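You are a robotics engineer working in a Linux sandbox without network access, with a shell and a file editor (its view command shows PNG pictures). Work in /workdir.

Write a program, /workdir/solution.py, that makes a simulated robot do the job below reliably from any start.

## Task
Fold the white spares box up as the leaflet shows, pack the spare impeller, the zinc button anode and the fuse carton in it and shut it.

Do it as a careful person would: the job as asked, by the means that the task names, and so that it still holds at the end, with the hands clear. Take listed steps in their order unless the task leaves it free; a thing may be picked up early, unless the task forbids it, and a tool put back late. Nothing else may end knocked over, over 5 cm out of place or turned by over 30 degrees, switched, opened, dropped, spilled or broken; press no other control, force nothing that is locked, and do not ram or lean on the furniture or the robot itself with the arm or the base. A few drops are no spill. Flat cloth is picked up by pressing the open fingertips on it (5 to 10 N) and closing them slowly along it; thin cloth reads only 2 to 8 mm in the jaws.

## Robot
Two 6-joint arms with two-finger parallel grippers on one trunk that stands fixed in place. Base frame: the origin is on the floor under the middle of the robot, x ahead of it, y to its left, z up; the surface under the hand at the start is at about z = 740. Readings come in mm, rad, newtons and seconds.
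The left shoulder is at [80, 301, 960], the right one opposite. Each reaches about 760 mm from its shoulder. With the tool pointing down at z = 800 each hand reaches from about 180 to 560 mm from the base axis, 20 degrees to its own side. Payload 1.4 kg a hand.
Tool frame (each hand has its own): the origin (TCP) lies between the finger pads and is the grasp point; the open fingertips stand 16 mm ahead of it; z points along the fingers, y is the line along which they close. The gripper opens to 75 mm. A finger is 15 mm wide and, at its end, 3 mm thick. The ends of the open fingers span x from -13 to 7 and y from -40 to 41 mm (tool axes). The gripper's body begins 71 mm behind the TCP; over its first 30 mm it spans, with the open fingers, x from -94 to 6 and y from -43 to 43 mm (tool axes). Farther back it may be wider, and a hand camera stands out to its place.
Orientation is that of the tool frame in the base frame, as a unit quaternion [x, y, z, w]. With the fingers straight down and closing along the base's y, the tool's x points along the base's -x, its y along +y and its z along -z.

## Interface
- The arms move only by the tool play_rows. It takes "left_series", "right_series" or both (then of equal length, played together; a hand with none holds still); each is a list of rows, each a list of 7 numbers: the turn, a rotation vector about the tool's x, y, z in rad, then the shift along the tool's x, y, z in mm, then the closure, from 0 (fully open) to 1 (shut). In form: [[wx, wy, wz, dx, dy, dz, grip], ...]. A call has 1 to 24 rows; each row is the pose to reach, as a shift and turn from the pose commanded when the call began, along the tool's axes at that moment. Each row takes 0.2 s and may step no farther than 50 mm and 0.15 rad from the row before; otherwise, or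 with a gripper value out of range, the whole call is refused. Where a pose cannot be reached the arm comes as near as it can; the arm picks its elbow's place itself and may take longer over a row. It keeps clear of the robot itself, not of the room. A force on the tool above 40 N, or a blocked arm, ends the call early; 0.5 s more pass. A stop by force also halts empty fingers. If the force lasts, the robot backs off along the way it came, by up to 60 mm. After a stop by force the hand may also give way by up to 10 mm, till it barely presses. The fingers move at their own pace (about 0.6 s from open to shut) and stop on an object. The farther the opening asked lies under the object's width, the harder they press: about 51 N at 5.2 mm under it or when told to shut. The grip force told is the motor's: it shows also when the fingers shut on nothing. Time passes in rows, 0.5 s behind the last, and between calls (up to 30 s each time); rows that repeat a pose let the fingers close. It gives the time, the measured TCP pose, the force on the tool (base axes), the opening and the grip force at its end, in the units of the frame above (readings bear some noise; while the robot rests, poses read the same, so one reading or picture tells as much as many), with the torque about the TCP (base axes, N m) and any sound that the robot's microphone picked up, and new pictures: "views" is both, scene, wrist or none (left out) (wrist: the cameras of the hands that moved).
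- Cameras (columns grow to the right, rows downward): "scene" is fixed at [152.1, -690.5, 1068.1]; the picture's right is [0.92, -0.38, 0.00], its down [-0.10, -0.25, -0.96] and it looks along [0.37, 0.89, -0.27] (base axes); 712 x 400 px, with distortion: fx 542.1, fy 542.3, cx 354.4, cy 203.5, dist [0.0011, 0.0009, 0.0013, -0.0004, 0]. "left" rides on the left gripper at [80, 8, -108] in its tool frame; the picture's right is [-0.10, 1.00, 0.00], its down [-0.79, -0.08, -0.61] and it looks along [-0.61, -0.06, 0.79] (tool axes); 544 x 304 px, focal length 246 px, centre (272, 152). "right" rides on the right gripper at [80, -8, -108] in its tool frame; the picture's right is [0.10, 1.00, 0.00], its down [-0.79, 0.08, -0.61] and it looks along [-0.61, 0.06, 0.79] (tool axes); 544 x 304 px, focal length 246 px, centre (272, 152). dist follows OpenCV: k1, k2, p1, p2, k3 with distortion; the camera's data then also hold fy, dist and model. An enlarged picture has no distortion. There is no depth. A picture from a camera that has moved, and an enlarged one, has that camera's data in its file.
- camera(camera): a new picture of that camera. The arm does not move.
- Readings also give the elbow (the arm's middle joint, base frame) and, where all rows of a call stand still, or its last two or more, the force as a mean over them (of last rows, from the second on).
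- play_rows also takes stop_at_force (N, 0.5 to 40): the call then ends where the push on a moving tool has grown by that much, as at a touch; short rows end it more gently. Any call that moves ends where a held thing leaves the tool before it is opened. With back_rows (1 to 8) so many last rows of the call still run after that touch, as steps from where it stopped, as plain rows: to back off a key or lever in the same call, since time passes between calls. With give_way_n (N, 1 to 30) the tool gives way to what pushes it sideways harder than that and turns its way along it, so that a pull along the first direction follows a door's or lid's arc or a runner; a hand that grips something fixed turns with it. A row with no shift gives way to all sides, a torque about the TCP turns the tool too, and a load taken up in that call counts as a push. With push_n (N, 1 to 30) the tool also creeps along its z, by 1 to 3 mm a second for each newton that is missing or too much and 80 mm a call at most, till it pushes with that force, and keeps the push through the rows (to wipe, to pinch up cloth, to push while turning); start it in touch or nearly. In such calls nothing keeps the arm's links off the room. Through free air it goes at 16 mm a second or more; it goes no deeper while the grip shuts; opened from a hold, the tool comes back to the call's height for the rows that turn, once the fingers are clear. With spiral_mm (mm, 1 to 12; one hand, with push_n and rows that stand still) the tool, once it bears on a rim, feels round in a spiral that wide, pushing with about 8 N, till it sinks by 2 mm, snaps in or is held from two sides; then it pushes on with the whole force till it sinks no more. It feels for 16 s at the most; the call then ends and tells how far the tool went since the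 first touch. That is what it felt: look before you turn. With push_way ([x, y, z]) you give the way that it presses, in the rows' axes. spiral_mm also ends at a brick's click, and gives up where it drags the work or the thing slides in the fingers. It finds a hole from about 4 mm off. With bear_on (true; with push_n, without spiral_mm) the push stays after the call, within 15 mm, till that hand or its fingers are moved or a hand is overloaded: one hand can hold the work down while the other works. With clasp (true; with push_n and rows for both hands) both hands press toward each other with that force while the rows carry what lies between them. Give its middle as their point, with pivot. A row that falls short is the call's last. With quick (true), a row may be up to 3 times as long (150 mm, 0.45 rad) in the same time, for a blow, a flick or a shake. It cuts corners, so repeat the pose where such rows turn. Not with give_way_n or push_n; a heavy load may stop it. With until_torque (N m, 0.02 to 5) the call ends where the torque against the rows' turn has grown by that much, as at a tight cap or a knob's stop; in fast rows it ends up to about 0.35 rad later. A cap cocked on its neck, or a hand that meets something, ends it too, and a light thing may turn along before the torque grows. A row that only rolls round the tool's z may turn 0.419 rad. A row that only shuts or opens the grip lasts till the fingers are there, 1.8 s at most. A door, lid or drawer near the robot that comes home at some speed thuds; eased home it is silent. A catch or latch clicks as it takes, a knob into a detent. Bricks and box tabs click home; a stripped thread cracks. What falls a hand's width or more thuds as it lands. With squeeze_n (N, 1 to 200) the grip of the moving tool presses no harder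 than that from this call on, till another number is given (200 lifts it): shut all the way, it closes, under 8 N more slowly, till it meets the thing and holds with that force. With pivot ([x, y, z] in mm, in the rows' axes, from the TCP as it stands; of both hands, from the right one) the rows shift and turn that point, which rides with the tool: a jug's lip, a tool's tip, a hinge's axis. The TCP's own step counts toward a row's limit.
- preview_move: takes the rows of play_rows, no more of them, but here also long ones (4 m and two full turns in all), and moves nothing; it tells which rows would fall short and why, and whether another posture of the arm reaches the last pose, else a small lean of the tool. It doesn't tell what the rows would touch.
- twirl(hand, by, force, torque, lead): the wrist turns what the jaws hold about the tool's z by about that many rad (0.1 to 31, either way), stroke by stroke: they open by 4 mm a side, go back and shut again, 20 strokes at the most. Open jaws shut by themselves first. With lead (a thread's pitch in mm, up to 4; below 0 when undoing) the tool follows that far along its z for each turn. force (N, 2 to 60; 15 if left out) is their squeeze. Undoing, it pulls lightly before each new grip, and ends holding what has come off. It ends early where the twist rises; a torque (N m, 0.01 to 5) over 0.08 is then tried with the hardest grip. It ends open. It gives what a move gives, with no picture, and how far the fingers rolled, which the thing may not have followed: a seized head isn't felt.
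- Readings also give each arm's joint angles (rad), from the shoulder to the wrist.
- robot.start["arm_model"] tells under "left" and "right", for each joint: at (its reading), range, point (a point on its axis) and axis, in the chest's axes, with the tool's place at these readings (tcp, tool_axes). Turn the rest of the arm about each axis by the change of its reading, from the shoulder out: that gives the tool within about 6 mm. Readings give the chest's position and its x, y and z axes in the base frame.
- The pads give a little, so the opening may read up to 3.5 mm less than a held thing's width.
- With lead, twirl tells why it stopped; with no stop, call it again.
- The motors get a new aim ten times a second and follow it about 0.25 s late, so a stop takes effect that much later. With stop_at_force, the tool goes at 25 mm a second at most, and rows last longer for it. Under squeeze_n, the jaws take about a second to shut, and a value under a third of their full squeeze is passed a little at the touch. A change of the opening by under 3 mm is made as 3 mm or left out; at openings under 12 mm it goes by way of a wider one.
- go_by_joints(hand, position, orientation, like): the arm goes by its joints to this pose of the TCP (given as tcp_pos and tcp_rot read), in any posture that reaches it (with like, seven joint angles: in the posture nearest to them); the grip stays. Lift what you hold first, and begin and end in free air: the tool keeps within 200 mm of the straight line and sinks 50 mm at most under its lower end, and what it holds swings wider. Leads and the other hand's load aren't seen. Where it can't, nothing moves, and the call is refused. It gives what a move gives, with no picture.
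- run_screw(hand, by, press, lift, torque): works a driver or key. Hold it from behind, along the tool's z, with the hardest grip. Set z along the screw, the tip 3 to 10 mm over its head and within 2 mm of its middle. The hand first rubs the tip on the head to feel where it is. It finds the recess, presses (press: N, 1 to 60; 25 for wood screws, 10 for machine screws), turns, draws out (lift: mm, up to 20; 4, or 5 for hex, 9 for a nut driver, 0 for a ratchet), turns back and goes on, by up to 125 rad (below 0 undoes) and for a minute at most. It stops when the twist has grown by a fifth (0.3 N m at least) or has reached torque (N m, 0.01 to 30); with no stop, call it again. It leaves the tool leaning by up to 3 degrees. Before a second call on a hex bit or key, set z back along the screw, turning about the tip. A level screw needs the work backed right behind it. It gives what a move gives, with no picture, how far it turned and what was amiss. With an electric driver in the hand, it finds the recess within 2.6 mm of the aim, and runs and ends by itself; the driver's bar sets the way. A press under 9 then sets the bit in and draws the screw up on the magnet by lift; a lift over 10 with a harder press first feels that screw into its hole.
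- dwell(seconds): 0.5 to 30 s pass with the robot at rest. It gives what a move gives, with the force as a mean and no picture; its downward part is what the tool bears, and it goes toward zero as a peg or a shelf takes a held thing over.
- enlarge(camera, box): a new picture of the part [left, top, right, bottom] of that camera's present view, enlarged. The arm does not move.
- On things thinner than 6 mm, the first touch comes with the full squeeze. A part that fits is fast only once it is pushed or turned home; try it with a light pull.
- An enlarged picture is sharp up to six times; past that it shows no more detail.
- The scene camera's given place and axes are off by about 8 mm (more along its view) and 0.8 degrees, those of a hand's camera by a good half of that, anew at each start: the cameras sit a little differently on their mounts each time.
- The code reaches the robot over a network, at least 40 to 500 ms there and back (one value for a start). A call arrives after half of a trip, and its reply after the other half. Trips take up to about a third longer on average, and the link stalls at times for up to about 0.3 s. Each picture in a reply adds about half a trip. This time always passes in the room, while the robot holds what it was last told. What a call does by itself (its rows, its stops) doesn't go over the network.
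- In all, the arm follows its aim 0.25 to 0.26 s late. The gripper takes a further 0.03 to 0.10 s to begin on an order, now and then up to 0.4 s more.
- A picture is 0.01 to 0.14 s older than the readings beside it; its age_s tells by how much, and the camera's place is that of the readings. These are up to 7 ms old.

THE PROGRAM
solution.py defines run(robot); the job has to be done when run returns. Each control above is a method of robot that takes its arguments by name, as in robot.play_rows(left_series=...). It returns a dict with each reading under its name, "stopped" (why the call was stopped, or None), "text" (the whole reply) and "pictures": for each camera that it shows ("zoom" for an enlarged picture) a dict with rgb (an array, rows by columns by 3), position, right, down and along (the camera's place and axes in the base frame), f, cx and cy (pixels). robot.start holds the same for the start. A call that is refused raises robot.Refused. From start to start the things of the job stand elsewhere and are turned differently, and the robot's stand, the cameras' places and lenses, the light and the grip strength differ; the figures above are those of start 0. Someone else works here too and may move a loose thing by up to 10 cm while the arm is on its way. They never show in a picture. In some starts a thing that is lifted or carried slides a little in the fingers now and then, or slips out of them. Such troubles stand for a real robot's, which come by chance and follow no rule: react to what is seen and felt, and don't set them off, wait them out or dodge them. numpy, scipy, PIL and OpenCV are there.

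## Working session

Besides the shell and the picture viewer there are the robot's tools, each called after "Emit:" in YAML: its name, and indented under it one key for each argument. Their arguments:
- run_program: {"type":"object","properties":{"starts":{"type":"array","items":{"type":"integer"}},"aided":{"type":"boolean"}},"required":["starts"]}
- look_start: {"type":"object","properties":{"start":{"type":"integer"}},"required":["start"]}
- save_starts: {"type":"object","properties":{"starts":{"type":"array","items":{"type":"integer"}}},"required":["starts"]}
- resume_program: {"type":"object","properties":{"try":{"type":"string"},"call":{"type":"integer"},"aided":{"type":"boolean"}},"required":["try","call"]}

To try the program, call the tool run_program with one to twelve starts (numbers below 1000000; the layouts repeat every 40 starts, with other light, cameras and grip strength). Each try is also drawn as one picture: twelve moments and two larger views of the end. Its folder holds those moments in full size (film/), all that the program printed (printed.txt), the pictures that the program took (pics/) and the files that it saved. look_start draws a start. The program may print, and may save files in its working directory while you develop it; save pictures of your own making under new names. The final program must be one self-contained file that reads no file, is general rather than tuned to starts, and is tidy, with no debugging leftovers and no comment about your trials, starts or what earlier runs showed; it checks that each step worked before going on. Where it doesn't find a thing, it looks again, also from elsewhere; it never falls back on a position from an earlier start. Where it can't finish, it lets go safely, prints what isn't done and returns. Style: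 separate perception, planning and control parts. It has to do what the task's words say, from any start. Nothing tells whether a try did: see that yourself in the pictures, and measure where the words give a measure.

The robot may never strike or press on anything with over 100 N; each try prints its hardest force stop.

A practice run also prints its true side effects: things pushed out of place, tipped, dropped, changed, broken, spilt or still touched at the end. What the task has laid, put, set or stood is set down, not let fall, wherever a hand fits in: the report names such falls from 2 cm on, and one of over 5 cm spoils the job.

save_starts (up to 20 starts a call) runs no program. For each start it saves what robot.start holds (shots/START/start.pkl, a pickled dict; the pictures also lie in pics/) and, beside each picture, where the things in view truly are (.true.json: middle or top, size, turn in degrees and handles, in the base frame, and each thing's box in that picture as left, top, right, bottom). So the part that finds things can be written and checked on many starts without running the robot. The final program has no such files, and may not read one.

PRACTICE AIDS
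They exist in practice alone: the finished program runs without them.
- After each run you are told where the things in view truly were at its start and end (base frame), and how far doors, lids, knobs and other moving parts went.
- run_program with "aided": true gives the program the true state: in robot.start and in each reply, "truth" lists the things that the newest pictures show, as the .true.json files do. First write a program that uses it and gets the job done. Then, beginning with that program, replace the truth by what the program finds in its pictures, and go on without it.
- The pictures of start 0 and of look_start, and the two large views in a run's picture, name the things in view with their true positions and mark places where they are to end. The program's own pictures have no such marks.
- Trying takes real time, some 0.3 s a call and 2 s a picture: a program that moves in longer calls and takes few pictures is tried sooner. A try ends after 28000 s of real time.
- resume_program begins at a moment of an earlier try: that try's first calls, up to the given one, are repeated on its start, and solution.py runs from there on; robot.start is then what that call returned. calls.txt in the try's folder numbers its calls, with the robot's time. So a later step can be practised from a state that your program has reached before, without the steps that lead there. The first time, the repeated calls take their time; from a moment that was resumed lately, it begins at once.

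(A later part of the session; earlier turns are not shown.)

```bash
cd /workdir; cat src/e_planc.py src/f_control.py
```

```text
# ----- The order of the steps, and where the box has to lie for them ----------

# holder: the arguments of hold_floor, or None for a grip on the front wall; plan(box, earlier tries) gives a script.
Step = collections.namedtuple("Step", "what site holder plan ranges")


def procedure(box):
    """The leaflet's steps; each is done when the creases' angles are within these ranges."""
    front, lid, signs = box.front_hand, box.lid_hand, (box.far, -box.far)
    steps = [Step("raise the sides", "tray", (lid, 35, 35, 22), lambda box, again, s=s: raise_side(box, s, 4 + again),
                  {"side" + ends(s): (35, 120), "front ear" + ends(s): (-40, BENT_EAR)}) for s in signs]
    steps += [Step("raise the sides", "tray", (lid, 55, 41, 22), lambda box, again, s=s: press_side(box, s),
                   {"side" + ends(s): (81, 120)}) for s in signs]
    steps += [Step(f"fold the {end} ears in", "tray", (holder, 115, 35, 18),
                   lambda box, again, end=end, s=s: fold_ear(box, end, s, 34 + 8 * again), {f"{end} ear{ends(s)}": (70, 120)})
              for end, holder in (("front", lid), ("back", front)) for s in signs]
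    steps += [Step("raise the front wall", "tray", (lid, 58, 41, 22), lambda box, again: raise_front(box, 7 + again), {"front": (25, 120)}),
              Step("lock the inner wall", "tray", (lid, 58, 41, 22), lambda box, again: roll_over(box), {"top": (80, 100), "inner": (80, 100)}),
              Step("raise the back wall and the lid", "lid", None, lambda box, again: raise_lid(box), {"back": (24, 100)})]
    steps += [Step("fold the wings", "wing" + ends(s), None, lambda box, again, s=s: fold_wing(box, s), {"wing" + ends(s): (80, 120)})
              for s in signs[::-1]]
    return steps + [Step("fold the flap", "flap", None, lambda box, again: fold_flap(box), {"flap": (55, 120)})]


def holding(box, holder):
    return hold_front(box) if holder is None else hold_floor(box, *holder)


class Site:
    """Rates the places of the box for a group of scripts, by the room (mm) that the tightest pose leaves."""

    AMPLE = 24.0

    def __init__(self, box, models):
        self.box, self.models, self.poses, self.body = box, models, [], np.zeros((0, 3))

    def add(self, rehearsal, script):
        back = inverse(rehearsal.place)
        for hand, T, width in script.poses():
            if not self.poses or np.max(gap(back @ T, self.poses[-1][1])) > 8:
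                self.poses.append((hand, back @ T, width))
        self.body = np.vstack([self.body, *box_hulls(np.eye(4), rehearsal.angles)])

    def rate(self, place, to_beat=-np.inf):
        box = self.box
        floor = carry(place, [(*corner, 0) for corner in PANELS["floor"][3]])
        worst = min(self.AMPLE, 0.5 * (box.table.inset(floor).min() + 45), leaflet_distance(box.leaflet, carry(place, self.body)).min())
        for k, (hand, T, width) in enumerate(self.poses):
            if worst <= to_beat:
                self.poses.insert(0, self.poses.pop(max(k - 1, 0)))
                break
            room = box.clearances(hand, place @ T, width, {})
            worst = min(worst, 4 * (np.degrees(self.models[hand].joints_for(place @ T)[1]) - 1.5), room["beam"], room["leaflet"])
        return worst

    def choose(self, near):
        """Settle on the best place; of equally good ones, on the nearest to this one."""
        side, square = np.sign(near[0, 0]), 90 - 90 * np.sign(near[0, 0])
        grid = [on_table(x, -side * y, square + yaw) for x in range(330, 471, 14) for y in range(-80, 181, 20) for yaw in range(-24, 25, 6)]
        self.place, self.score = near, -np.inf

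        def consider(places):
            for place in places:
                score = self.rate(place, self.score + 0.3)
                if score > self.score + 0.3:
                    self.place, self.score = place, score

        consider(sorted(grid, key=lambda place: np.dot(gap(place, near), (1, 3))))
        for step in (8, 4, 4, 2):
            consider([on_table(*(np.r_[self.place[:2, 3], yaw_of(self.place)] + step * np.array(move) * (1, 1, 0.4)))
                      for move in itertools.product((0, -1, 1), repeat=3)])
        return self.place

    def will_do(self, place, earlier_tries):
        return self.rate(place) > min(self.score - 3, 6) - 1.5 * earlier_tries

    def footprint(self):
        """The points near the table that the box and the hands take up."""
        points = np.vstack([self.body, *(carry(T, np.vstack(hand_points(width))[::5]) for _, T, width in self.poses)])
        return carry(self.place, points[points[:, 2] < 40])


def plan_sites(box, models):
    """Rehearse the whole job and find a place for each group of steps."""
    rehearsal = copy.copy(box)
    rehearsal.angles, sites = dict(box.angles), collections.defaultdict(lambda: Site(box, models))

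    def rehearse(site, script):
        sites[site].add(rehearsal, script)
        rehearsal.angles.update(script.result)

    for step in procedure(box):
        rehearse(step.site, holding(rehearsal, step.holder))
        rehearse(step.site, step.plan(rehearsal, 0))
        if "inner" in step.ranges:
            rehearse(step.site, press_wall_top(rehearsal))
    for plan in (stop_in_front, bring_lid_over, tuck_flap):
        rehearse("shut", plan(rehearsal))
    place = box.place
    for site in sites.values():
        place = site.choose(place)
    return dict(sites)


def pitched(azimuth, pitch):
    """A tool pointing down, with its camera toward the azimuth and its top leant that way."""
    return turn(Z, azimuth) @ turn(Y, pitch) @ axes(-Z, X)


def slack(box, model, T, width, other=None, touching=()):
    """The least room that a pose near the table leaves, beyond the margins."""
    room = np.degrees(model.joints_for(T)[1])
    if room < 2:
        return 4 * (room - 2) - 20
    panels = {name: (P, 0.0) for name, P in panel_poses(box.place, box.angles).items() if name not in touching}
    found = box.clearances(model.hand, T, width, panels, other)
    return min(4 * (room - 2), *(c + 8 * (name in panels or name == "spares") for name, c in found.items() if name != "table"))


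def drag(box, models, target, force=12.0):
    """Scripts in which both hands press on flat card and slide it toward the target, and where it should get to."""
    spots = {box.front_hand: (("front", 103), ("inner", 160), ("floor", 45)), box.lid_hand: (("lid", -205), ("back", -103), ("floor", -45))}
    flat = [name for name, P in panel_poses(box.place, box.angles).items() if P[2, 2] > 0.998]
    travel = np.linalg.norm(carry(target, BLANK_RIM[0]) - carry(box.place, BLANK_RIM[0]), axis=1).max()

    def press(hand, part, others):
        """The hand's poses along the way, if there are any."""
        options = itertools.product(range(3), (0, -55, 55), (0, 15, 28, 40), (0, 45, -45, 90, -90))
        for k, u, pitch, azimuth in sorted(options, key=lambda o: np.abs(o) @ (20, 0.2, 0.5, 0.1)):
            panel, v = spots[hand][k]
            point = carry(inverse(box.place), box.spot(u, v, CARD))
            points = np.array([carry(blend(box.place, target, s), point) for s in np.linspace(0, part, 4 + int(part * travel / 6))])
            rot = pitched(azimuth_of(arm_base(hand) - points.mean(0)) + azimuth, pitch)
            way = [placed(rot, (6 * (pitch > 0), 0, 16), p) for p in points]
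            if panel in flat and box.table.inset(points).min() > 15 and all(
                    slack(box, models[hand], way[i], 0, others and (others[i], 0), flat) > 0 for i in (0, -1, len(way) // 2)):
                return way
        return None

    for part in min(1.15, 230 / travel) * np.array([1, 0.6, 0.3]):
        first = press(box.front_hand, part, None)
        second = first and press(box.lid_hand, part, first)
        if second:
            scripts = Script(box.front_hand), Script(box.lid_hand)
            for script, way in zip(scripts, (first, second)):
                script.reach(shifted(way[0], 12 * Z), SHUT, 15)
            for aims, step, insist in (
                    (lambda way: [way[0], Aim(way[0], -force * Z)], 5, False),
                    (lambda way: [Aim(B, force * (0.35 * unit(B[:3, 3] - A[:3, 3] + 1e-3 * Z) - Z)) for A, B in zip(way, way[1:])], 9, True),
                    (lambda way: [Aim(way[-1], -force * Z)] * 2 + [way[-1], shifted(way[-1], 25 * Z)], 8, False)):
                scripts[1].move(aims(second), step, aims(first), insist=insist)
            return scripts, blend(box.place, target, 0.87 * part)
    raise Trouble("the hands cannot get at the card to slide it")


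# ----- Carrying the spares ------------------------------------------------------

HOVER = 65.0
Transfer = collections.namedtuple("Transfer", "name hand take put origin place")


def grasp_pose(at, azimuth, pitch):
    """The fingers on either side of a spare that stands at this point, just clear of what it stands on."""
    T = placed(pitched(azimuth, pitch), (-3, 0, 8), at + 12 * Z)
    return shifted(T, (at[2] + 4 - carry(T, FINGER)[:, 2].min()) * Z)


def before_taking(T):
    return backed(T, HOVER)


def before_putting(T):
    return shifted(T, HOVER * Z)


def plan_transfer(box, models, name, place, target, along=None, hands=HANDS):
    """The easiest way to carry a spare to a point, with the hand's camera along a given line if need be; or None."""
    found = []
    for hand, pitch in itertools.product(hands, (0, 10, 20, 30, 41)):
        def easiest(at, azimuths, width, above):
            rated = []
            for azimuth, cost in azimuths:
                T = grasp_pose(at, azimuth, pitch)
                room = min(slack(box, models[hand], A, width, touching=["floor"]) for A in (T, above(T)))
                if room > 0:
                    rated.append((cost - 3 * min(room, 6), azimuth))
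            return min(rated, default=None)

        def any_way(at):
            return [(azimuth_of(arm_base(hand) - at) + a, 0.1 * abs(a)) for a in (0, 25, -25, 50, -50, 75, -75, 100, -100)]

        def lined_up(yaw, skews):
            return [(yaw + flip + a, abs(a)) for flip in (0, 180) for a in skews]

        at = place[:3, 3]
        take = easiest(at, lined_up(yaw_of(place), (0, 12, -12, 24, -24)) if name == "carton" else any_way(at), OPENING, before_taking)
        put = take and easiest(target, any_way(target) if along is None else
                               lined_up(azimuth_of(along), [0] if name == "carton" else (0, 20, -20)), SPARES[name].width + 10, before_putting)
        if put:
            found.append((0.5 * pitch + take[0] + put[0], Transfer(name, hand, grasp_pose(at, take[1], pitch), grasp_pose(target, put[1], pitch),
                                                                   place, pose(turn(Z, put[1]), target))))
    return min(found, key=lambda f: f[0])[1] if found else None


def free_spots(box, bench, name, place, taken):
    """Bare points of the table, out of the way of the taken points and in easy reach, the handiest first."""
    radius, bare = SPARES[name].radius, (bench.share("table") > 0.5) | on_blank(carry(inverse(bench.blank), bench.points), 12)
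    for other, at in {**box.spares, name: place}.items():
        bare |= spare_distance(other, at, bench.points.reshape(-1, 3)).reshape(bare.shape) < 25
    bare = cv2.blur(bare.astype(np.float32), (2 * int(radius / bench.CELL) + 3,) * 2) > 0.85
    points = bench.points[::4, ::4][bare[::4, ::4]]
    points = points[(box.table.inset(points) > radius + 10) & (leaflet_distance(box.leaflet, points) > radius + 25)]
    room = cdist(points[:, :2], taken[:, :2]).min(1) - radius - 25
    for at in box.spares.values():
        room = np.minimum(room, np.linalg.norm(points - at[:3, 3], axis=1) - radius - 85)
    reach = np.min([np.linalg.norm(points - arm_base(hand) * (1, 1, 0) - TABLE * Z, axis=1) for hand in HANDS], 0)
    cost = (np.maximum(np.abs(reach - 380) - 80, 0) + 0.2 * np.linalg.norm(points - place[:3, 3], axis=1)
            - np.minimum(room, 40) - np.minimum(box.table.inset(points) - radius, 50))
    return points[room > 0][np.argsort(cost[room > 0])]


# =============================================================================
# Control
# =============================================================================

DRAG = np.radians([0.2, 0.45, 0.35, 0.3, 0.3, 0.3])  # how far friction leaves each joint behind
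FIRM = 30.0  # N, as the motors read it


class Arms:
    """Moves the hands to true poses, and keeps track of what the motors were told."""

    def __init__(self, robot):
        self.robot, self.reply = robot, robot.start
        self.model = {h: ArmModel(h, robot.start) for h in HANDS}
        self.told = {h: self.joints(h) for h in HANDS}
        self.wanted = {h: self.joints(h) for h in HANDS}
        self.push = {h: NO_PUSH for h in HANDS}
        self.grip = {h: closure(self.width(h)) for h in HANDS}
        self.trim = {h: np.zeros(6) for h in HANDS}
        self.lead = {h: np.zeros(6) for h in HANDS}
        self.scene_pose, self.clicks, self.adrift, self.carried = None, 0, set(), None

    def joints(self, hand):
        return joints_read(hand, self.reply)

    def width(self, hand):
        return self.reply[hand + "_grip_width"]

    def at(self, hand):
        """The true pose of the tool."""
        return self.model[hand].tool(self.joints(hand))

    def goal(self, hand):
        """The true pose that the tool is to have."""
        return self.model[hand].tool(self.wanted[hand])

    def hands(self):
        return {hand: (self.at(hand), self.width(hand)) for hand in HANDS}

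    def felt(self, hand):
        """The force that the fingertip exerts, from how far the soft joints have given way."""
        give = self.told[hand] - self.trim[hand] - self.joints(hand)
        spring = tip_jacobian(hand, self.joints(hand)).T / STIFFNESS[:, None]
        return np.linalg.lstsq(spring / DRAG[:, None], give / DRAG, rcond=None)[0]

    def orders(self, hand, rows):
        """Rows of [joints, push, closure, motor angles, lead], allowing for the joints' give and friction."""
        lead, before = self.lead[hand], self.wanted[hand]
        out = [(before, self.push[hand], self.grip[hand], self.told[hand], lead)]
        for q, push, grip in rows:
            lead, before = np.clip(lead + 4 * (q - before), -DRAG, DRAG), q
            give = tip_jacobian(hand, q).T @ push / STIFFNESS if push.any() else 0.0
            out.append((q, push, grip, np.clip(q + self.trim[hand] + lead + give, JOINT_LOW + 0.004, JOINT_HIGH - 0.004), lead))
        return out

    def in_steps(self, series):
        """The orders for the hands, with rows put in wherever a step would be too long."""
        length = max(map(len, series.values()))
        orders = {h: self.orders(h, rows + rows[-1:] * (length - len(rows))) for h, rows in series.items()}
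        out = {h: [] for h in orders}
        for i in range(length):
            for count in range(1, 200):
                parts = {h: [[a + (b - a) * k / count for a, b in zip(*rows[i:i + 2])] for k in range(count + 1)]
                         for h, rows in orders.items()}
                poses = [[forward(h, row[3]) for row in part] for h, part in parts.items()]
                if all(d < 40 and a < 7 for way in poses for d, a in map(gap, way, way[1:])):
                    break
            for hand, part in parts.items():
                out[hand] += [(*row[:2], orders[hand][i + 1][2], *row[3:]) for row in part[1:]]
        return out

    def send(self, orders, options):
        """Play the rows of one call; returns how many of them were played."""
        arguments = {}
        for hand, rows in orders.items():
            back = inverse(forward(hand, self.told[hand]))
            steps = [(back @ forward(hand, row[3]), row[2]) for row in rows]
            arguments[hand + "_series"] = [[*map(float, spin_of(D[:3, :3])), *map(float, D[:3, 3]), float(grip)] for D, grip in steps]
        self.reply = self.robot.play_rows(**arguments, **options)
        text = self.reply["text"]
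        self.clicks += sum(line.count("click") for line in text.split("\n") if line.startswith("heard"))
        short = {hand: (float(far), np.degrees(float(angle))) for hand, far, angle in
                 re.findall(r"(\w+) hand out of reach.*?short by ([\d.]+) mm and ([\d.]+) rad", text)}
        done = min([len(rows), *map(int, re.findall(r"(?:stopped in |\()row (\d+)", text))])
        for hand, rows in orders.items():
            told = ([self.told[hand]] + [row[3] for row in rows])[max(done - 1, 0)]
            self.wanted[hand], self.push[hand], self.grip[hand], self.told[hand], self.lead[hand] = rows[max(done - 1, 0)]
            if hand in short:
                step = np.array(gap(forward(hand, told), forward(hand, self.told[hand])))
                missing = min(1.0, np.dot(short[hand], (1, 4)) / (step @ (1, 4) + 1e-6)) * (self.told[hand] - told)
                self.told[hand], self.wanted[hand] = self.told[hand] - missing, self.wanted[hand] - missing
                self.adrift.add(hand)
        if any(far > 8 or angle > 4 for far, angle in short.values()) and not self.reply["stopped"]:
            raise Hitch(f"the {' and '.join(short)} arm cannot get there")
        return done

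    def take_up(self, hand):
        """Go on from where the hand has truly got to."""
        self.told[hand] = self.wanted[hand] = self.joints(hand)
        self.push[hand], self.lead[hand] = NO_PUSH, np.zeros(6)
        self.adrift.add(hand)

    def anchor(self, hand):
        """Name the pose of a hand in free air afresh, after the robot has changed it by itself."""
        T = forward(hand, self.told[hand])
        try:
            self.reply = self.robot.go_by_joints(hand=hand, position=T[:3, 3].tolist(), like=list(self.reply[hand + "_joint angles"]),
                                                 orientation=Rotation.from_matrix(T[:3, :3]).as_quat().tolist())
            self.adrift.discard(hand)
        except self.robot.Refused:
            pass

    def play(self, series, **options):
        """Play {hand: [(joints, push, closure)]}."""
        orders = self.in_steps(series)
        length = len(next(iter(orders.values())))
        size = -(-length // -(-length // 24))
        done = self.send({h: rows[:size] for h, rows in orders.items()}, options)
        if self.reply["stopped"]:
            self.after_stop(self.reply["stopped"], series)
            done = min(done, length - 1)
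        if done < length:
            self.play({h: [row[:3] for row in rows[done:]] for h, rows in orders.items()}, **options)

    def after_stop(self, reason, moving):
        """A stop slackens both arms. If it was harmless, let the hand that holds the work press again, if need be less."""
        holders = {h: (self.wanted[h], self.push[h] * (0.85 if f"({h} hand)" in reason else 1), self.grip[h])
                   for h in HANDS if h not in moving and self.push[h].any()}
        for hand in HANDS:
            self.take_up(hand)
        let_card_go = "left the tool" in reason and not self.carried
        if not let_card_go and not any(f"({h} hand)" in reason and -push[2] > 11 for h, (_, push, _) in holders.items()):
            raise Hitch(reason)
        for hand, (q, push, grip) in holders.items():
            self.play({hand: [(q, s * push, grip) for s in (0, 0.3, 0.6, 0.85, 1, 1)]})

    def line(self, hand, aims, step):
        """Rows along straight lines through the aims (plain poses mean no push)."""
        here, push, grip, rows = self.goal(hand), self.push[hand], self.grip[hand], []
        for aim in map(as_aim, aims):
            grip = grip if aim.grip is None else aim.grip
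            distance, angle = gap(here, aim.T)
            change = np.linalg.norm(aim.push - push)
            count = int(max(1, np.ceil(distance / step + change / 3), np.ceil(angle / min(6.0, 2 + step / 2) + change / 3)))
            for s in np.arange(1, count + 1) / count:
                rows.append((self.model[hand].joints_for(blend(here, aim.T, s))[0], push + s * (aim.push - push), grip))
            here, push = aim.T, aim.push
        return rows

    def move(self, ways, step=30.0, **options):
        self.play({h: self.line(h, w, step) for h, w in ways.items()}, **options)

    def swing(self, hand, route, grip, still=3):
        """Go through a list of joint angles, straight in the joints, and come to rest."""
        self.play({hand: [(q, NO_PUSH, grip) for q in route + route[-1:] * still]})
        if hand in self.adrift:
            self.anchor(hand)

    def ease(self, hand):
        """Lessen a lasting push, if it reads near the force at which the robot stops."""
        over = np.linalg.norm(self.reply[hand + "_wrist_force"]) - FIRM
        if over > 1 and self.push[hand].any():
            self.play({hand: [(self.wanted[hand], self.push[hand] * max(0.5, 1 - over / FIRM), self.grip[hand])] * 2})

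    def wait(self, seconds):
        self.reply = self.robot.dwell(seconds=seconds)

    def settle(self, *hands, within=1.0, tries=3):
        """Trim the orders until the tools in free air truly are where they should be."""
        for _ in range(tries):
            off = [h for h in hands if gap(self.at(h), self.goal(h))[0] > within]
            if not off:
                return
            for hand in off:
                self.trim[hand] = np.clip(self.trim[hand] + 0.9 * (self.wanted[hand] - self.joints(hand)), -0.03, 0.03)
            self.play({h: [(self.wanted[h], self.push[h], self.grip[h])] * 2 for h in off})

    def catch_up(self, hands):
        """Push harder sideways while friction holds the hands back."""
        for _ in range(4):
            lags = {hand: (self.goal(hand) - self.at(hand))[:3, 3] * (1, 1, 0) for hand in hands}
            if max(map(np.linalg.norm, lags.values())) < 2.5:
                return
            self.move({hand: [Aim(self.goal(hand), self.push[hand] + np.clip(0.2 * lag, -2, 2))] * 3 for hand, lag in lags.items()})

    def picture(self, camera):
        """A new picture, with the robot itself masked."""
        picture = Picture(self.robot.camera(camera=camera)["pictures"][camera], camera)
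        if camera != "scene":
            picture.joints = solve_arm(camera, picture.pose @ inverse(self.model[camera].mount))[0]
        self.situate(picture)
        picture.hidden = picture.covered(robot_hulls(self.hands(), camera), 4)
        return picture

    def situate(self, picture):
        """Give a picture the true pose of its camera, as well as that is known now."""
        if picture.camera == "scene":
            picture.pose = picture.pose if self.scene_pose is None else self.scene_pose
        else:
            model = self.model[picture.camera]
            picture.pose = model.tool(picture.joints) @ model.camera_mount()
```

```bash
cd /workdir; cat src/d_see.py src/d_seeb.py
```

```text
# =============================================================================
# Perception
# =============================================================================

SEEN_TIPS = np.array([[6.0, -39.2, 15.0], [6.0, 39.2, 15.0]])


class Picture:
    """A picture and the pose of its camera (x right, y down, z along the view)."""

    def __init__(self, data, camera):
        self.camera, self.rgb = camera, np.ascontiguousarray(data["rgb"][..., :3])
        rot = Rotation.from_matrix(np.column_stack([data["right"], data["down"], data["along"]]))
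        self.pose = pose(rot.as_matrix(), data["position"])
        self.focal = np.array([data["f"], data.get("fy", data["f"])], float)
        self.centre = np.array([data["cx"], data["cy"]], float)
        self.dist = np.array(data.get("dist", np.zeros(5)), float)
        self.size = np.array(self.rgb.shape[1::-1])
        self.joints = self.classes = None
        # Masks: where the robot is, and where for any reason the table cannot show.
        self.hidden = self.blind = np.zeros(self.rgb.shape[:2], np.uint8)

    def project(self, points, camera=None):
        """Pixels and depths of points."""
        camera = self.pose if camera is None else camera
        d = (np.asarray(points, float) - camera[:3, 3]) @ camera[:3, :3]
        u = d[..., :2] / np.maximum(d[..., 2:], 1.0)
        if self.dist.any():
            k1, k2, p1, p2 = self.dist[:4]
            x, y = u[..., 0], u[..., 1]
            r = np.minimum(x * x + y * y, 2.0)
            k = 1 + k1 * r + k2 * r * r
            u = np.stack([x * k + 2 * p1 * x * y + p2 * (r + 2 * x * x),
                          y * k + p1 * (r + 2 * y * y) + 2 * p2 * x * y], -1)
        return u * self.focal + self.centre, d[..., 2]

    def shows(self, points, border=3):
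        u, depth = self.project(points)
        return (depth > 20) & (u > border).all(-1) & (u < self.size - 1 - border).all(-1)

    def outline(self, points):
        """The outline in the picture of the convex body with these points, as far as it is before the camera."""
        u, depth = self.project(points)
        u = np.clip(u[depth > 15], -3000, 3000)
        return cv2.convexHull(u.astype(np.int32)) if len(u) > 2 else None

    def covered(self, hulls, grow):
        """The pixels in and near these bodies."""
        mask = np.zeros_like(self.hidden)
        for outline in map(self.outline, hulls):
            if outline is not None:
                cv2.fillConvexPoly(mask, outline, 1)
        return cv2.dilate(mask, np.ones((2 * grow + 1,) * 2, np.uint8))

    def clear(self, points):
        """Which of the points are in the picture and not behind the robot."""
        return self.shows(points) & (sample(self.hidden, self.project(points)[0]) == 0)

    def on_level(self, pixels, z):
        """The points at height z that these pixels show."""
        u = (np.asarray(pixels, float) - self.centre) / self.focal
        rays = np.concatenate([u, np.ones_like(u[..., :1])], -1) @ self.pose[:3, :3].T
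        return self.pose[:3, 3] + rays * (z - self.pose[2, 3]) / rays[..., 2:]


def sample(image, pixels):
    pixels = np.asarray(pixels, np.float32)
    flat = pixels.reshape(-1, pixels.shape[-2], 2)
    out = cv2.remap(image, flat[..., 0], flat[..., 1], cv2.INTER_LINEAR, borderMode=cv2.BORDER_REPLICATE)
    return out.reshape(pixels.shape[:-1] + image.shape[2:])


def brownness(rgb):
    g = cv2.GaussianBlur(rgb, (0, 0), 1).astype(np.float32)
    return (g[..., 0] - g[..., 2]) / (g.sum(-1) + 30)


def whiteness(rgb):
    g = rgb.astype(np.float32)
    return 1.5 * g[..., 2] - 0.5 * g[..., 0]


def image_normals(picture, points, tangents, outward, camera=None):
    u = picture.project(points, camera)[0]
    t = picture.project(points + tangents, camera)[0] - u
    n = np.column_stack([t[:, 1], -t[:, 0]]) / (np.linalg.norm(t, axis=1)[:, None] + 1e-9)
    return u, n * np.sign(((picture.project(points + outward, camera)[0] - u) * n).sum(1))[:, None]


def peak(profiles, steps):
    """Place and height of each profile's highest point."""
    k = profiles[:, 1:-1].argmax(1) + 1
    a, b, c = (profiles[np.arange(len(k)), k + i] for i in (-1, 0, 1))
    return steps[k] + (steps[1] - steps[0]) * np.clip(0.5 * (a - c) / np.minimum(a - 2 * b + c, -1e-3), -1, 1), b


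def locate_camera(picture, place, reach=25):
    """Fit the camera's pose to the rim of the flat blank: (pose, information, points that fit) or None."""
    points, normals = carry(place, BLANK_RIM[0]), BLANK_RIM[1] @ place[:3, :3].T
    white, brown = whiteness(picture.rgb), brownness(picture.rgb)
    prior = np.diag(0.3 / np.array([25.0] * 3 + [0.1] * 3) ** 2)
    camera = picture.pose
    for radius in [r for r in (40, 25, 14, 8, 4, 3, 2) if r <= reach]:
        u, n = image_normals(picture, points, np.cross(normals, Z), normals, camera)
        steps = np.arange(-radius - 2, radius + 2.01, 0.5)
        levels = sample(white, u[:, None] + steps[:, None] * n[:, None])
        offset, drop = peak(levels[:, :-4] - levels[:, 4:], steps[2:-2])
        edge = u + offset[:, None] * n
        good = ((drop > 25) & (sample(brown, edge + 5 * n) > 0.06) & (picture.project(points, camera)[1] > 30)
                & (edge > 3).all(1) & (edge < picture.size - 4).all(1))
        if good.sum() < 30:
            return None
        for _ in range(4):
            def misfit(x):
                return ((picture.project(points[good], camera @ nudge(x))[0] - edge[good]) * n[good]).sum(1)
            r = misfit(np.zeros(6))
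            J = np.column_stack([(misfit(1e-4 * e) - r) / 1e-4 for e in np.eye(6)])
            weight = 1 / (1 + (r / max(0.4, radius / 6)) ** 2)
            D = inverse(picture.pose) @ camera
            H = J.T @ (J * weight[:, None]) + prior
            camera = camera @ nudge(-np.linalg.solve(H, J.T @ (weight * r) + prior @ np.r_[D[:3, 3], spin_of(D[:3, :3])]))
    fitting = int((np.abs(r) < 1).sum())
    return (camera, H, fitting) if fitting >= max(60, 0.8 * len(r)) else None


def blank_guesses(picture, count=4):
    """Likely places of the flat blank, best first, from the picture's colours on the table."""
    cell, low = 6.0, np.array([-150.0, -900.0])
    grid = np.stack(np.meshgrid(np.arange(220), np.arange(300), indexing="ij"), -1) * cell + low
    points = np.concatenate([grid, np.full(grid.shape[:2] + (1,), TABLE + CARD)], -1)
    u = picture.project(points)[0]
    brown, level = sample(brownness(picture.rgb), u), sample(picture.rgb.min(-1), u)
    seen = picture.shows(points)
    bench = seen & (brown > 0.08)
    white = seen & (brown < 0.05) & (level > (1.25 * np.median(level[bench]) if bench.any() else 90))
    offsets = np.stack(np.meshgrid(*[np.arange(-58, 59)] * 2, indexing="ij"), -1) * cell
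    body = on_blank(offsets).astype(np.float32)
    ring = on_blank(offsets, 22).astype(np.float32) - body
    on_body = white - 3.0 * bench.astype(np.float32)
    on_ring = 2.5 * bench - 2.5 * white.astype(np.float32)
    found = []
    for yaw in range(0, 360, 5):
        M = cv2.getRotationMatrix2D((58, 58), yaw, 1)
        score = sum(cv2.filter2D(image.astype(np.float32), -1, cv2.warpAffine(kernel, M, (117, 117)),
                                 borderType=cv2.BORDER_CONSTANT) for image, kernel in ((on_body, body), (on_ring, ring)))
        i = np.unravel_index(score.argmax(), score.shape)
        found.append((float(score[i]), *grid[i], yaw))
    guesses = []
    for _, x, y, yaw in sorted(found, reverse=True):
        if all(abs(wrap(yaw - yaw_of(g))) > 12 for g in guesses):
            guesses.append(on_table(x, y, yaw))
    return guesses[:count]


def find_blank(picture, guesses=None):
    """The blank's place and the camera's corrected pose, or None."""
    best = None
    for guess in blank_guesses(picture) if guesses is None else guesses:
        fit = locate_camera(picture, guess, 14)
        if fit and (best is None or fit[2] > best[1][2]):
            best = guess, fit
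    if best is None:
        return None
    guess, (camera, _, _) = best

    def moved(x):
        return shifted(about(guess[:3, 3], spin([0, 0, x[2]])), [x[0], x[1], 0])

    def misfit(x):
        D = inverse(picture.pose) @ moved(x) @ camera
        return np.r_[D[:3, 3] / 8.0, spin_of(D[:3, :3]) / 0.009]

    M = moved(least_squares(misfit, np.zeros(3)).x)
    return (M @ guess, M @ camera) if gap(M @ camera, picture.pose)[1] < 10 else None


def sight_blank(picture, place, reach):
    """The camera's pose in the blank's frame, and the information on it; or None."""
    fit = locate_camera(picture, place, reach)
    if fit is None and reach > 20:
        found = find_blank(picture)
        if found and abs(wrap(yaw_of(found[0]) - yaw_of(place))) < 20:
            nearer = copy.copy(picture)
            place, nearer.pose = found
            fit = locate_camera(nearer, place, 8)
    return fit and (inverse(place) @ fit[0], fit[1])


def find_fingertips(pictures, mount):
    """The pixels of the two open fingertips, which stay dark while the background changes."""
    brightest = np.max([p.rgb.max(-1) for p in pictures], 0).astype(np.float32)
    tips = []
    for u in pictures[0].project(SEEN_TIPS, mount)[0]:
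        corner = u.astype(int) - (26, 24)
        patch = cv2.resize(brightest[corner[1]:corner[1] + 52, corner[0]:corner[0] + 52], None, fx=4, fy=4,
                           interpolation=cv2.INTER_CUBIC)
        dark = patch < 0.5 * (np.percentile(patch, 3) + np.percentile(patch, 80))
        labels = cv2.connectedComponents(dark.astype(np.uint8))[1]
        if not labels[-1].any():
            return None
        rows, columns = np.nonzero(labels == np.bincount(labels[-1])[1:].argmax() + 1)
        if rows.min() == 0:
            return None
        end = rows < rows.min() + 10
        tips.append(corner + (np.array([columns[end].mean(), rows[end].mean()]) + 0.5) / 4 - 0.5)
    return pictures[0], np.array(tips)



def log_colour(rgb):
    """For each pixel: red against green, green against blue, and brightness, all as logarithms."""
    g = np.log(cv2.GaussianBlur(rgb, (0, 0), 0.8).astype(np.float32) + 4)
    return np.dstack([g[..., 0] - g[..., 1], g[..., 1] - g[..., 2], g.mean(-1)])


class Palette:
    """How one camera renders the white card and the table, learnt from pictures of the flat blank."""

    def __init__(self, pictures, place):
        rim, outward = BLANK_RIM
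        around = rim + 22 * outward - CARD * Z

        def colour(points):
            points = carry(place, points)
            return np.median(np.vstack([sample(log_colour(p.rgb), p.project(points)[0])[p.clear(points)] for p in pictures]), 0)

        self.white, self.table = colour(rim - 15 * outward), colour(around[~on_blank(around, 12)])

    def classes(self, rgb):
        """Which pixels look like the table, neutral, dark, mid grey and yellow, and how much like table or cut card."""
        colour = log_colour(rgb)
        red, yellow = np.moveaxis((colour - self.white)[..., :2], -1, 0)
        warm = (red + yellow) / (self.table - self.white)[:2].sum()
        hue = cv2.GaussianBlur(yellow - red - warm * ((self.table - self.white) @ (-1, 1, 0)), (0, 0), 1.5)
        level = colour[..., 2] - self.table[2]
        neutral = (np.abs(warm) < 0.45) & (np.abs(hue) < 0.2)
        streak = cv2.morphologyEx(warm.clip(0) - 0.7 * level, cv2.MORPH_TOPHAT, np.ones((7, 7), np.uint8))
        olive = 5 * (hue - 0.03).clip(0)  # shaded card takes on the tint of the walls
        brown = np.maximum((warm - olive - 0.25) / 0.45, (streak - 0.1) / 0.4).clip(0, 1).astype(np.float32)
        table = (warm > 0.55) & (warm < 1.6) & (np.abs(hue) < 0.06) & (level > -1.0)
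        return {"brown": brown, "table": table, "bare": np.abs(hue) < 0.035, "neutral": neutral, "dark": (level < -0.5) & ~table,
                "grey": neutral & (level > -0.5), "yellow": (yellow > 0.45) & (hue > 0.3)}


class Bench:
    """A plan of the table, from the votes of many pictures."""

    CELL, LOW, SHAPE = 5.0, np.array([-50.0, -900.0]), (220, 360)

    def __init__(self, blank):
        self.blank = blank
        self.grid = np.stack(np.meshgrid(*map(np.arange, self.SHAPE), indexing="ij"), -1) * self.CELL + self.LOW
        self.points = np.concatenate([self.grid, np.full(self.SHAPE + (1,), TABLE)], -1)
        self.votes = {name: np.zeros(self.SHAPE, np.float32) for name in ("all", "table", "neutral")}

    def add(self, picture):
        rays = self.points - picture.pose[:3, 3]
        steep = -rays[..., 2] / np.linalg.norm(rays, axis=-1)
        weight = picture.clear(self.points) * (steep > 0.2) * steep
        card = on_blank(carry(inverse(self.blank), self.points), 8)
        pixels = picture.project(self.points)[0]
        self.votes["all"] += weight * ~card
        for name, image in (("table", picture.classes["table"] & picture.classes["bare"]), ("neutral", picture.classes["neutral"])):
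            self.votes[name] += weight * ~card * sample(image.astype(np.float32), pixels)

    def share(self, name):
        return self.votes[name] / (self.votes["all"] + 0.2)

    def leaflet(self):
        """The middle of the leaflet's foot, with x pointing to its back."""
        half = LEAFLET_SIZE[0] / 2
        x, y = np.meshgrid(*[np.arange(-50, 51) * self.CELL] * 2, indexing="ij")
        body = ((x > 0) & (x < 90) & (np.abs(y) < half)).astype(np.float32)
        around = ((x > -35) & (x < 25) & (np.abs(y) < half + 35)) * (1 - body)
        table, neutral = self.share("table"), self.share("neutral")
        found = []
        for yaw in range(-80, 81, 2):
            M = cv2.getRotationMatrix2D((50, 50), yaw, 1)
            score = sum(cv2.filter2D(image, -1, cv2.warpAffine(kernel.astype(np.float32), M, (101, 101)), borderType=cv2.BORDER_CONSTANT)
                        for image, kernel in ((neutral - 3 * table, body), (2 * table - neutral, around)))
            score[np.hypot(*np.moveaxis(self.grid, -1, 0)) < 380] = -np.inf
            i = np.unravel_index(score.argmax(), score.shape)
            found.append((float(score[i]) / body.sum(), *self.grid[i], yaw))
        score, x, y, yaw = max(found)
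        return on_table(x, y, yaw) if score > 0.5 else None

    def outline(self):
        """The rectangle that the table fills."""
        seen = self.votes["all"] / (self.votes["all"] + 0.2)
        evidence = self.share("table") + self.share("neutral") - 0.6 * seen
        away = np.linalg.norm(self.grid - self.blank[:2, 3], axis=-1)

        def limit(along, within, start):
            bins = np.clip((along[within] - start) / self.CELL + 1, 0, 200).astype(int)
            sums = np.cumsum(np.bincount(bins, evidence[within], 201))
            return sums.max(), start + self.CELL * sums.argmax()

        found = []
        for yaw in range(-60, 61, 2):
            x, y = np.moveaxis(self.grid @ turn(Z, yaw)[:2, :2], -1, 0)
            x0, y0 = self.blank[:2, 3] @ turn(Z, yaw)[:2, :2]
            score, near = limit(-x, away < 480, 60 - x0)
            within = (x > 20 - near) & (x < 400 - near)
            found.append((score - 3 * abs(yaw), yaw, -near, -limit(-y, within, 250 - y0)[1], limit(y, within, 250 + y0)[1]))
        return Table(*max(found)[1:])


def closed(mask, size):
    """The mask with its gaps up to this size filled."""
    return cv2.morphologyEx(mask.astype(np.float32), cv2.MORPH_CLOSE, cv2.getStructuringElement(cv2.MORPH_ELLIPSE, (int(size) | 1,) * 2))


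def spot_spares(picture, masked):
    """Where the spares seem to lie in a picture: {name: (score, place)}; masked pixels tell nothing."""
    cell, low = 4.0, np.array([60.0, -850.0])
    grid = np.stack(np.meshgrid(np.arange(200), np.arange(425), indexing="ij"), -1) * cell + low
    points = np.concatenate([grid, np.full(grid.shape[:2] + (1,), TABLE + 12)], -1)
    rays = points - picture.pose[:3, 3]
    pixels = picture.project(points)[0]
    seen = picture.shows(points) & (sample(masked, pixels) == 0) & (-rays[..., 2] > 0.3 * np.linalg.norm(rays, axis=-1))
    radius = np.hypot(*np.meshgrid(*[np.arange(-18, 19) * cell] * 2))

    def mean(image, inner, outer):
        kernel = ((radius >= inner) & (radius <= outer)).astype(np.float32)
        return cv2.filter2D((image * seen).astype(np.float32), -1, kernel / kernel.sum(), borderType=cv2.BORDER_CONSTANT)

    plan = {name: sample(image.astype(np.float32), pixels) for name, image in picture.classes.items()}
    other, found, plan["dark"] = 1 - plan["table"], {}, closed(plan["dark"] * seen, 5)
    far = np.min([np.linalg.norm(grid - arm_base(hand)[:2], axis=-1) for hand in HANDS], 0) > 700
    for name, (_, colour, *_) in SPARES.items():
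        if name == "carton":
            score = np.minimum(2.5 * mean(plan[colour], 0, 30), mean(other, 0, 22)) - 2.5 * mean(other, 56, 70)
        else:
            score = mean(plan[colour], 0, 19) - 2.5 * mean(other, 42, 56)
        score -= 1.5 * np.maximum(0, 0.6 - mean(plan["table"], 44, 66)) + far
        i = np.unravel_index(score.argmax(), score.shape)
        if score[i] > 0.45:
            found[name] = float(score[i]), on_table(*grid[i], 0)
    return found


def fit_spare(picture, masked, name, place):
    """Fit a spare's hull to its blot on the table: (the part of the hull that the blot fills, place)."""
    hull, zoom = SPARES[name].hull, 2
    corners = picture.project(carry(place, drum(52 if name == "carton" else 36, 52 if name == "carton" else 36, 22)))[0]
    low, high = np.clip([corners.min(0), corners.max(0) + 1], 0, picture.size).astype(int)
    window = np.s_[low[1]:high[1], low[0]:high[0]]
    blot = ~picture.classes["table"][window] & (masked[window] == 0) & (picture.covered([carry(place, 1.4 * drum(38, 38, 16))], 0)[window] > 0)
    blot = cv2.resize(blot.astype(np.float32), None, fx=zoom, fy=zoom)
    if name == "impeller":
        blot = closed(blot, 0.5 * (high - low).mean())
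    blot = cv2.GaussianBlur(blot, (0, 0), 0.08 * (high - low).mean())

    def filled(x):
        pixels = (picture.project(carry(on_table(*x), hull))[0] - low + 0.5) * zoom - 0.5
        outline = cv2.convexHull(np.round(8 * pixels).astype(np.int32))
        shape = cv2.fillConvexPoly(np.zeros(blot.shape, np.uint8), outline, 255, cv2.LINE_AA, 3) / 255.0
        return float((blot * shape).sum() / max(shape.sum(), cv2.contourArea(outline) / 64))

    x = max((np.array([*place[:2, 3], yaw]) for yaw in (range(0, 180, 12) if name == "carton" else [0])), key=filled)
    moves = np.vstack([np.zeros(3)] + [s * e for e in np.diag([1, 1, 1.5])[:3 if name == "carton" else 2] for s in (1, -1)])
    for step in (4, 4, 2, 2, 2, 1, 1, 1, 1, 0.5, 0.5, 0.5):
        x = max(x + step * moves, key=filled)
    return filled(x), on_table(*x)
```

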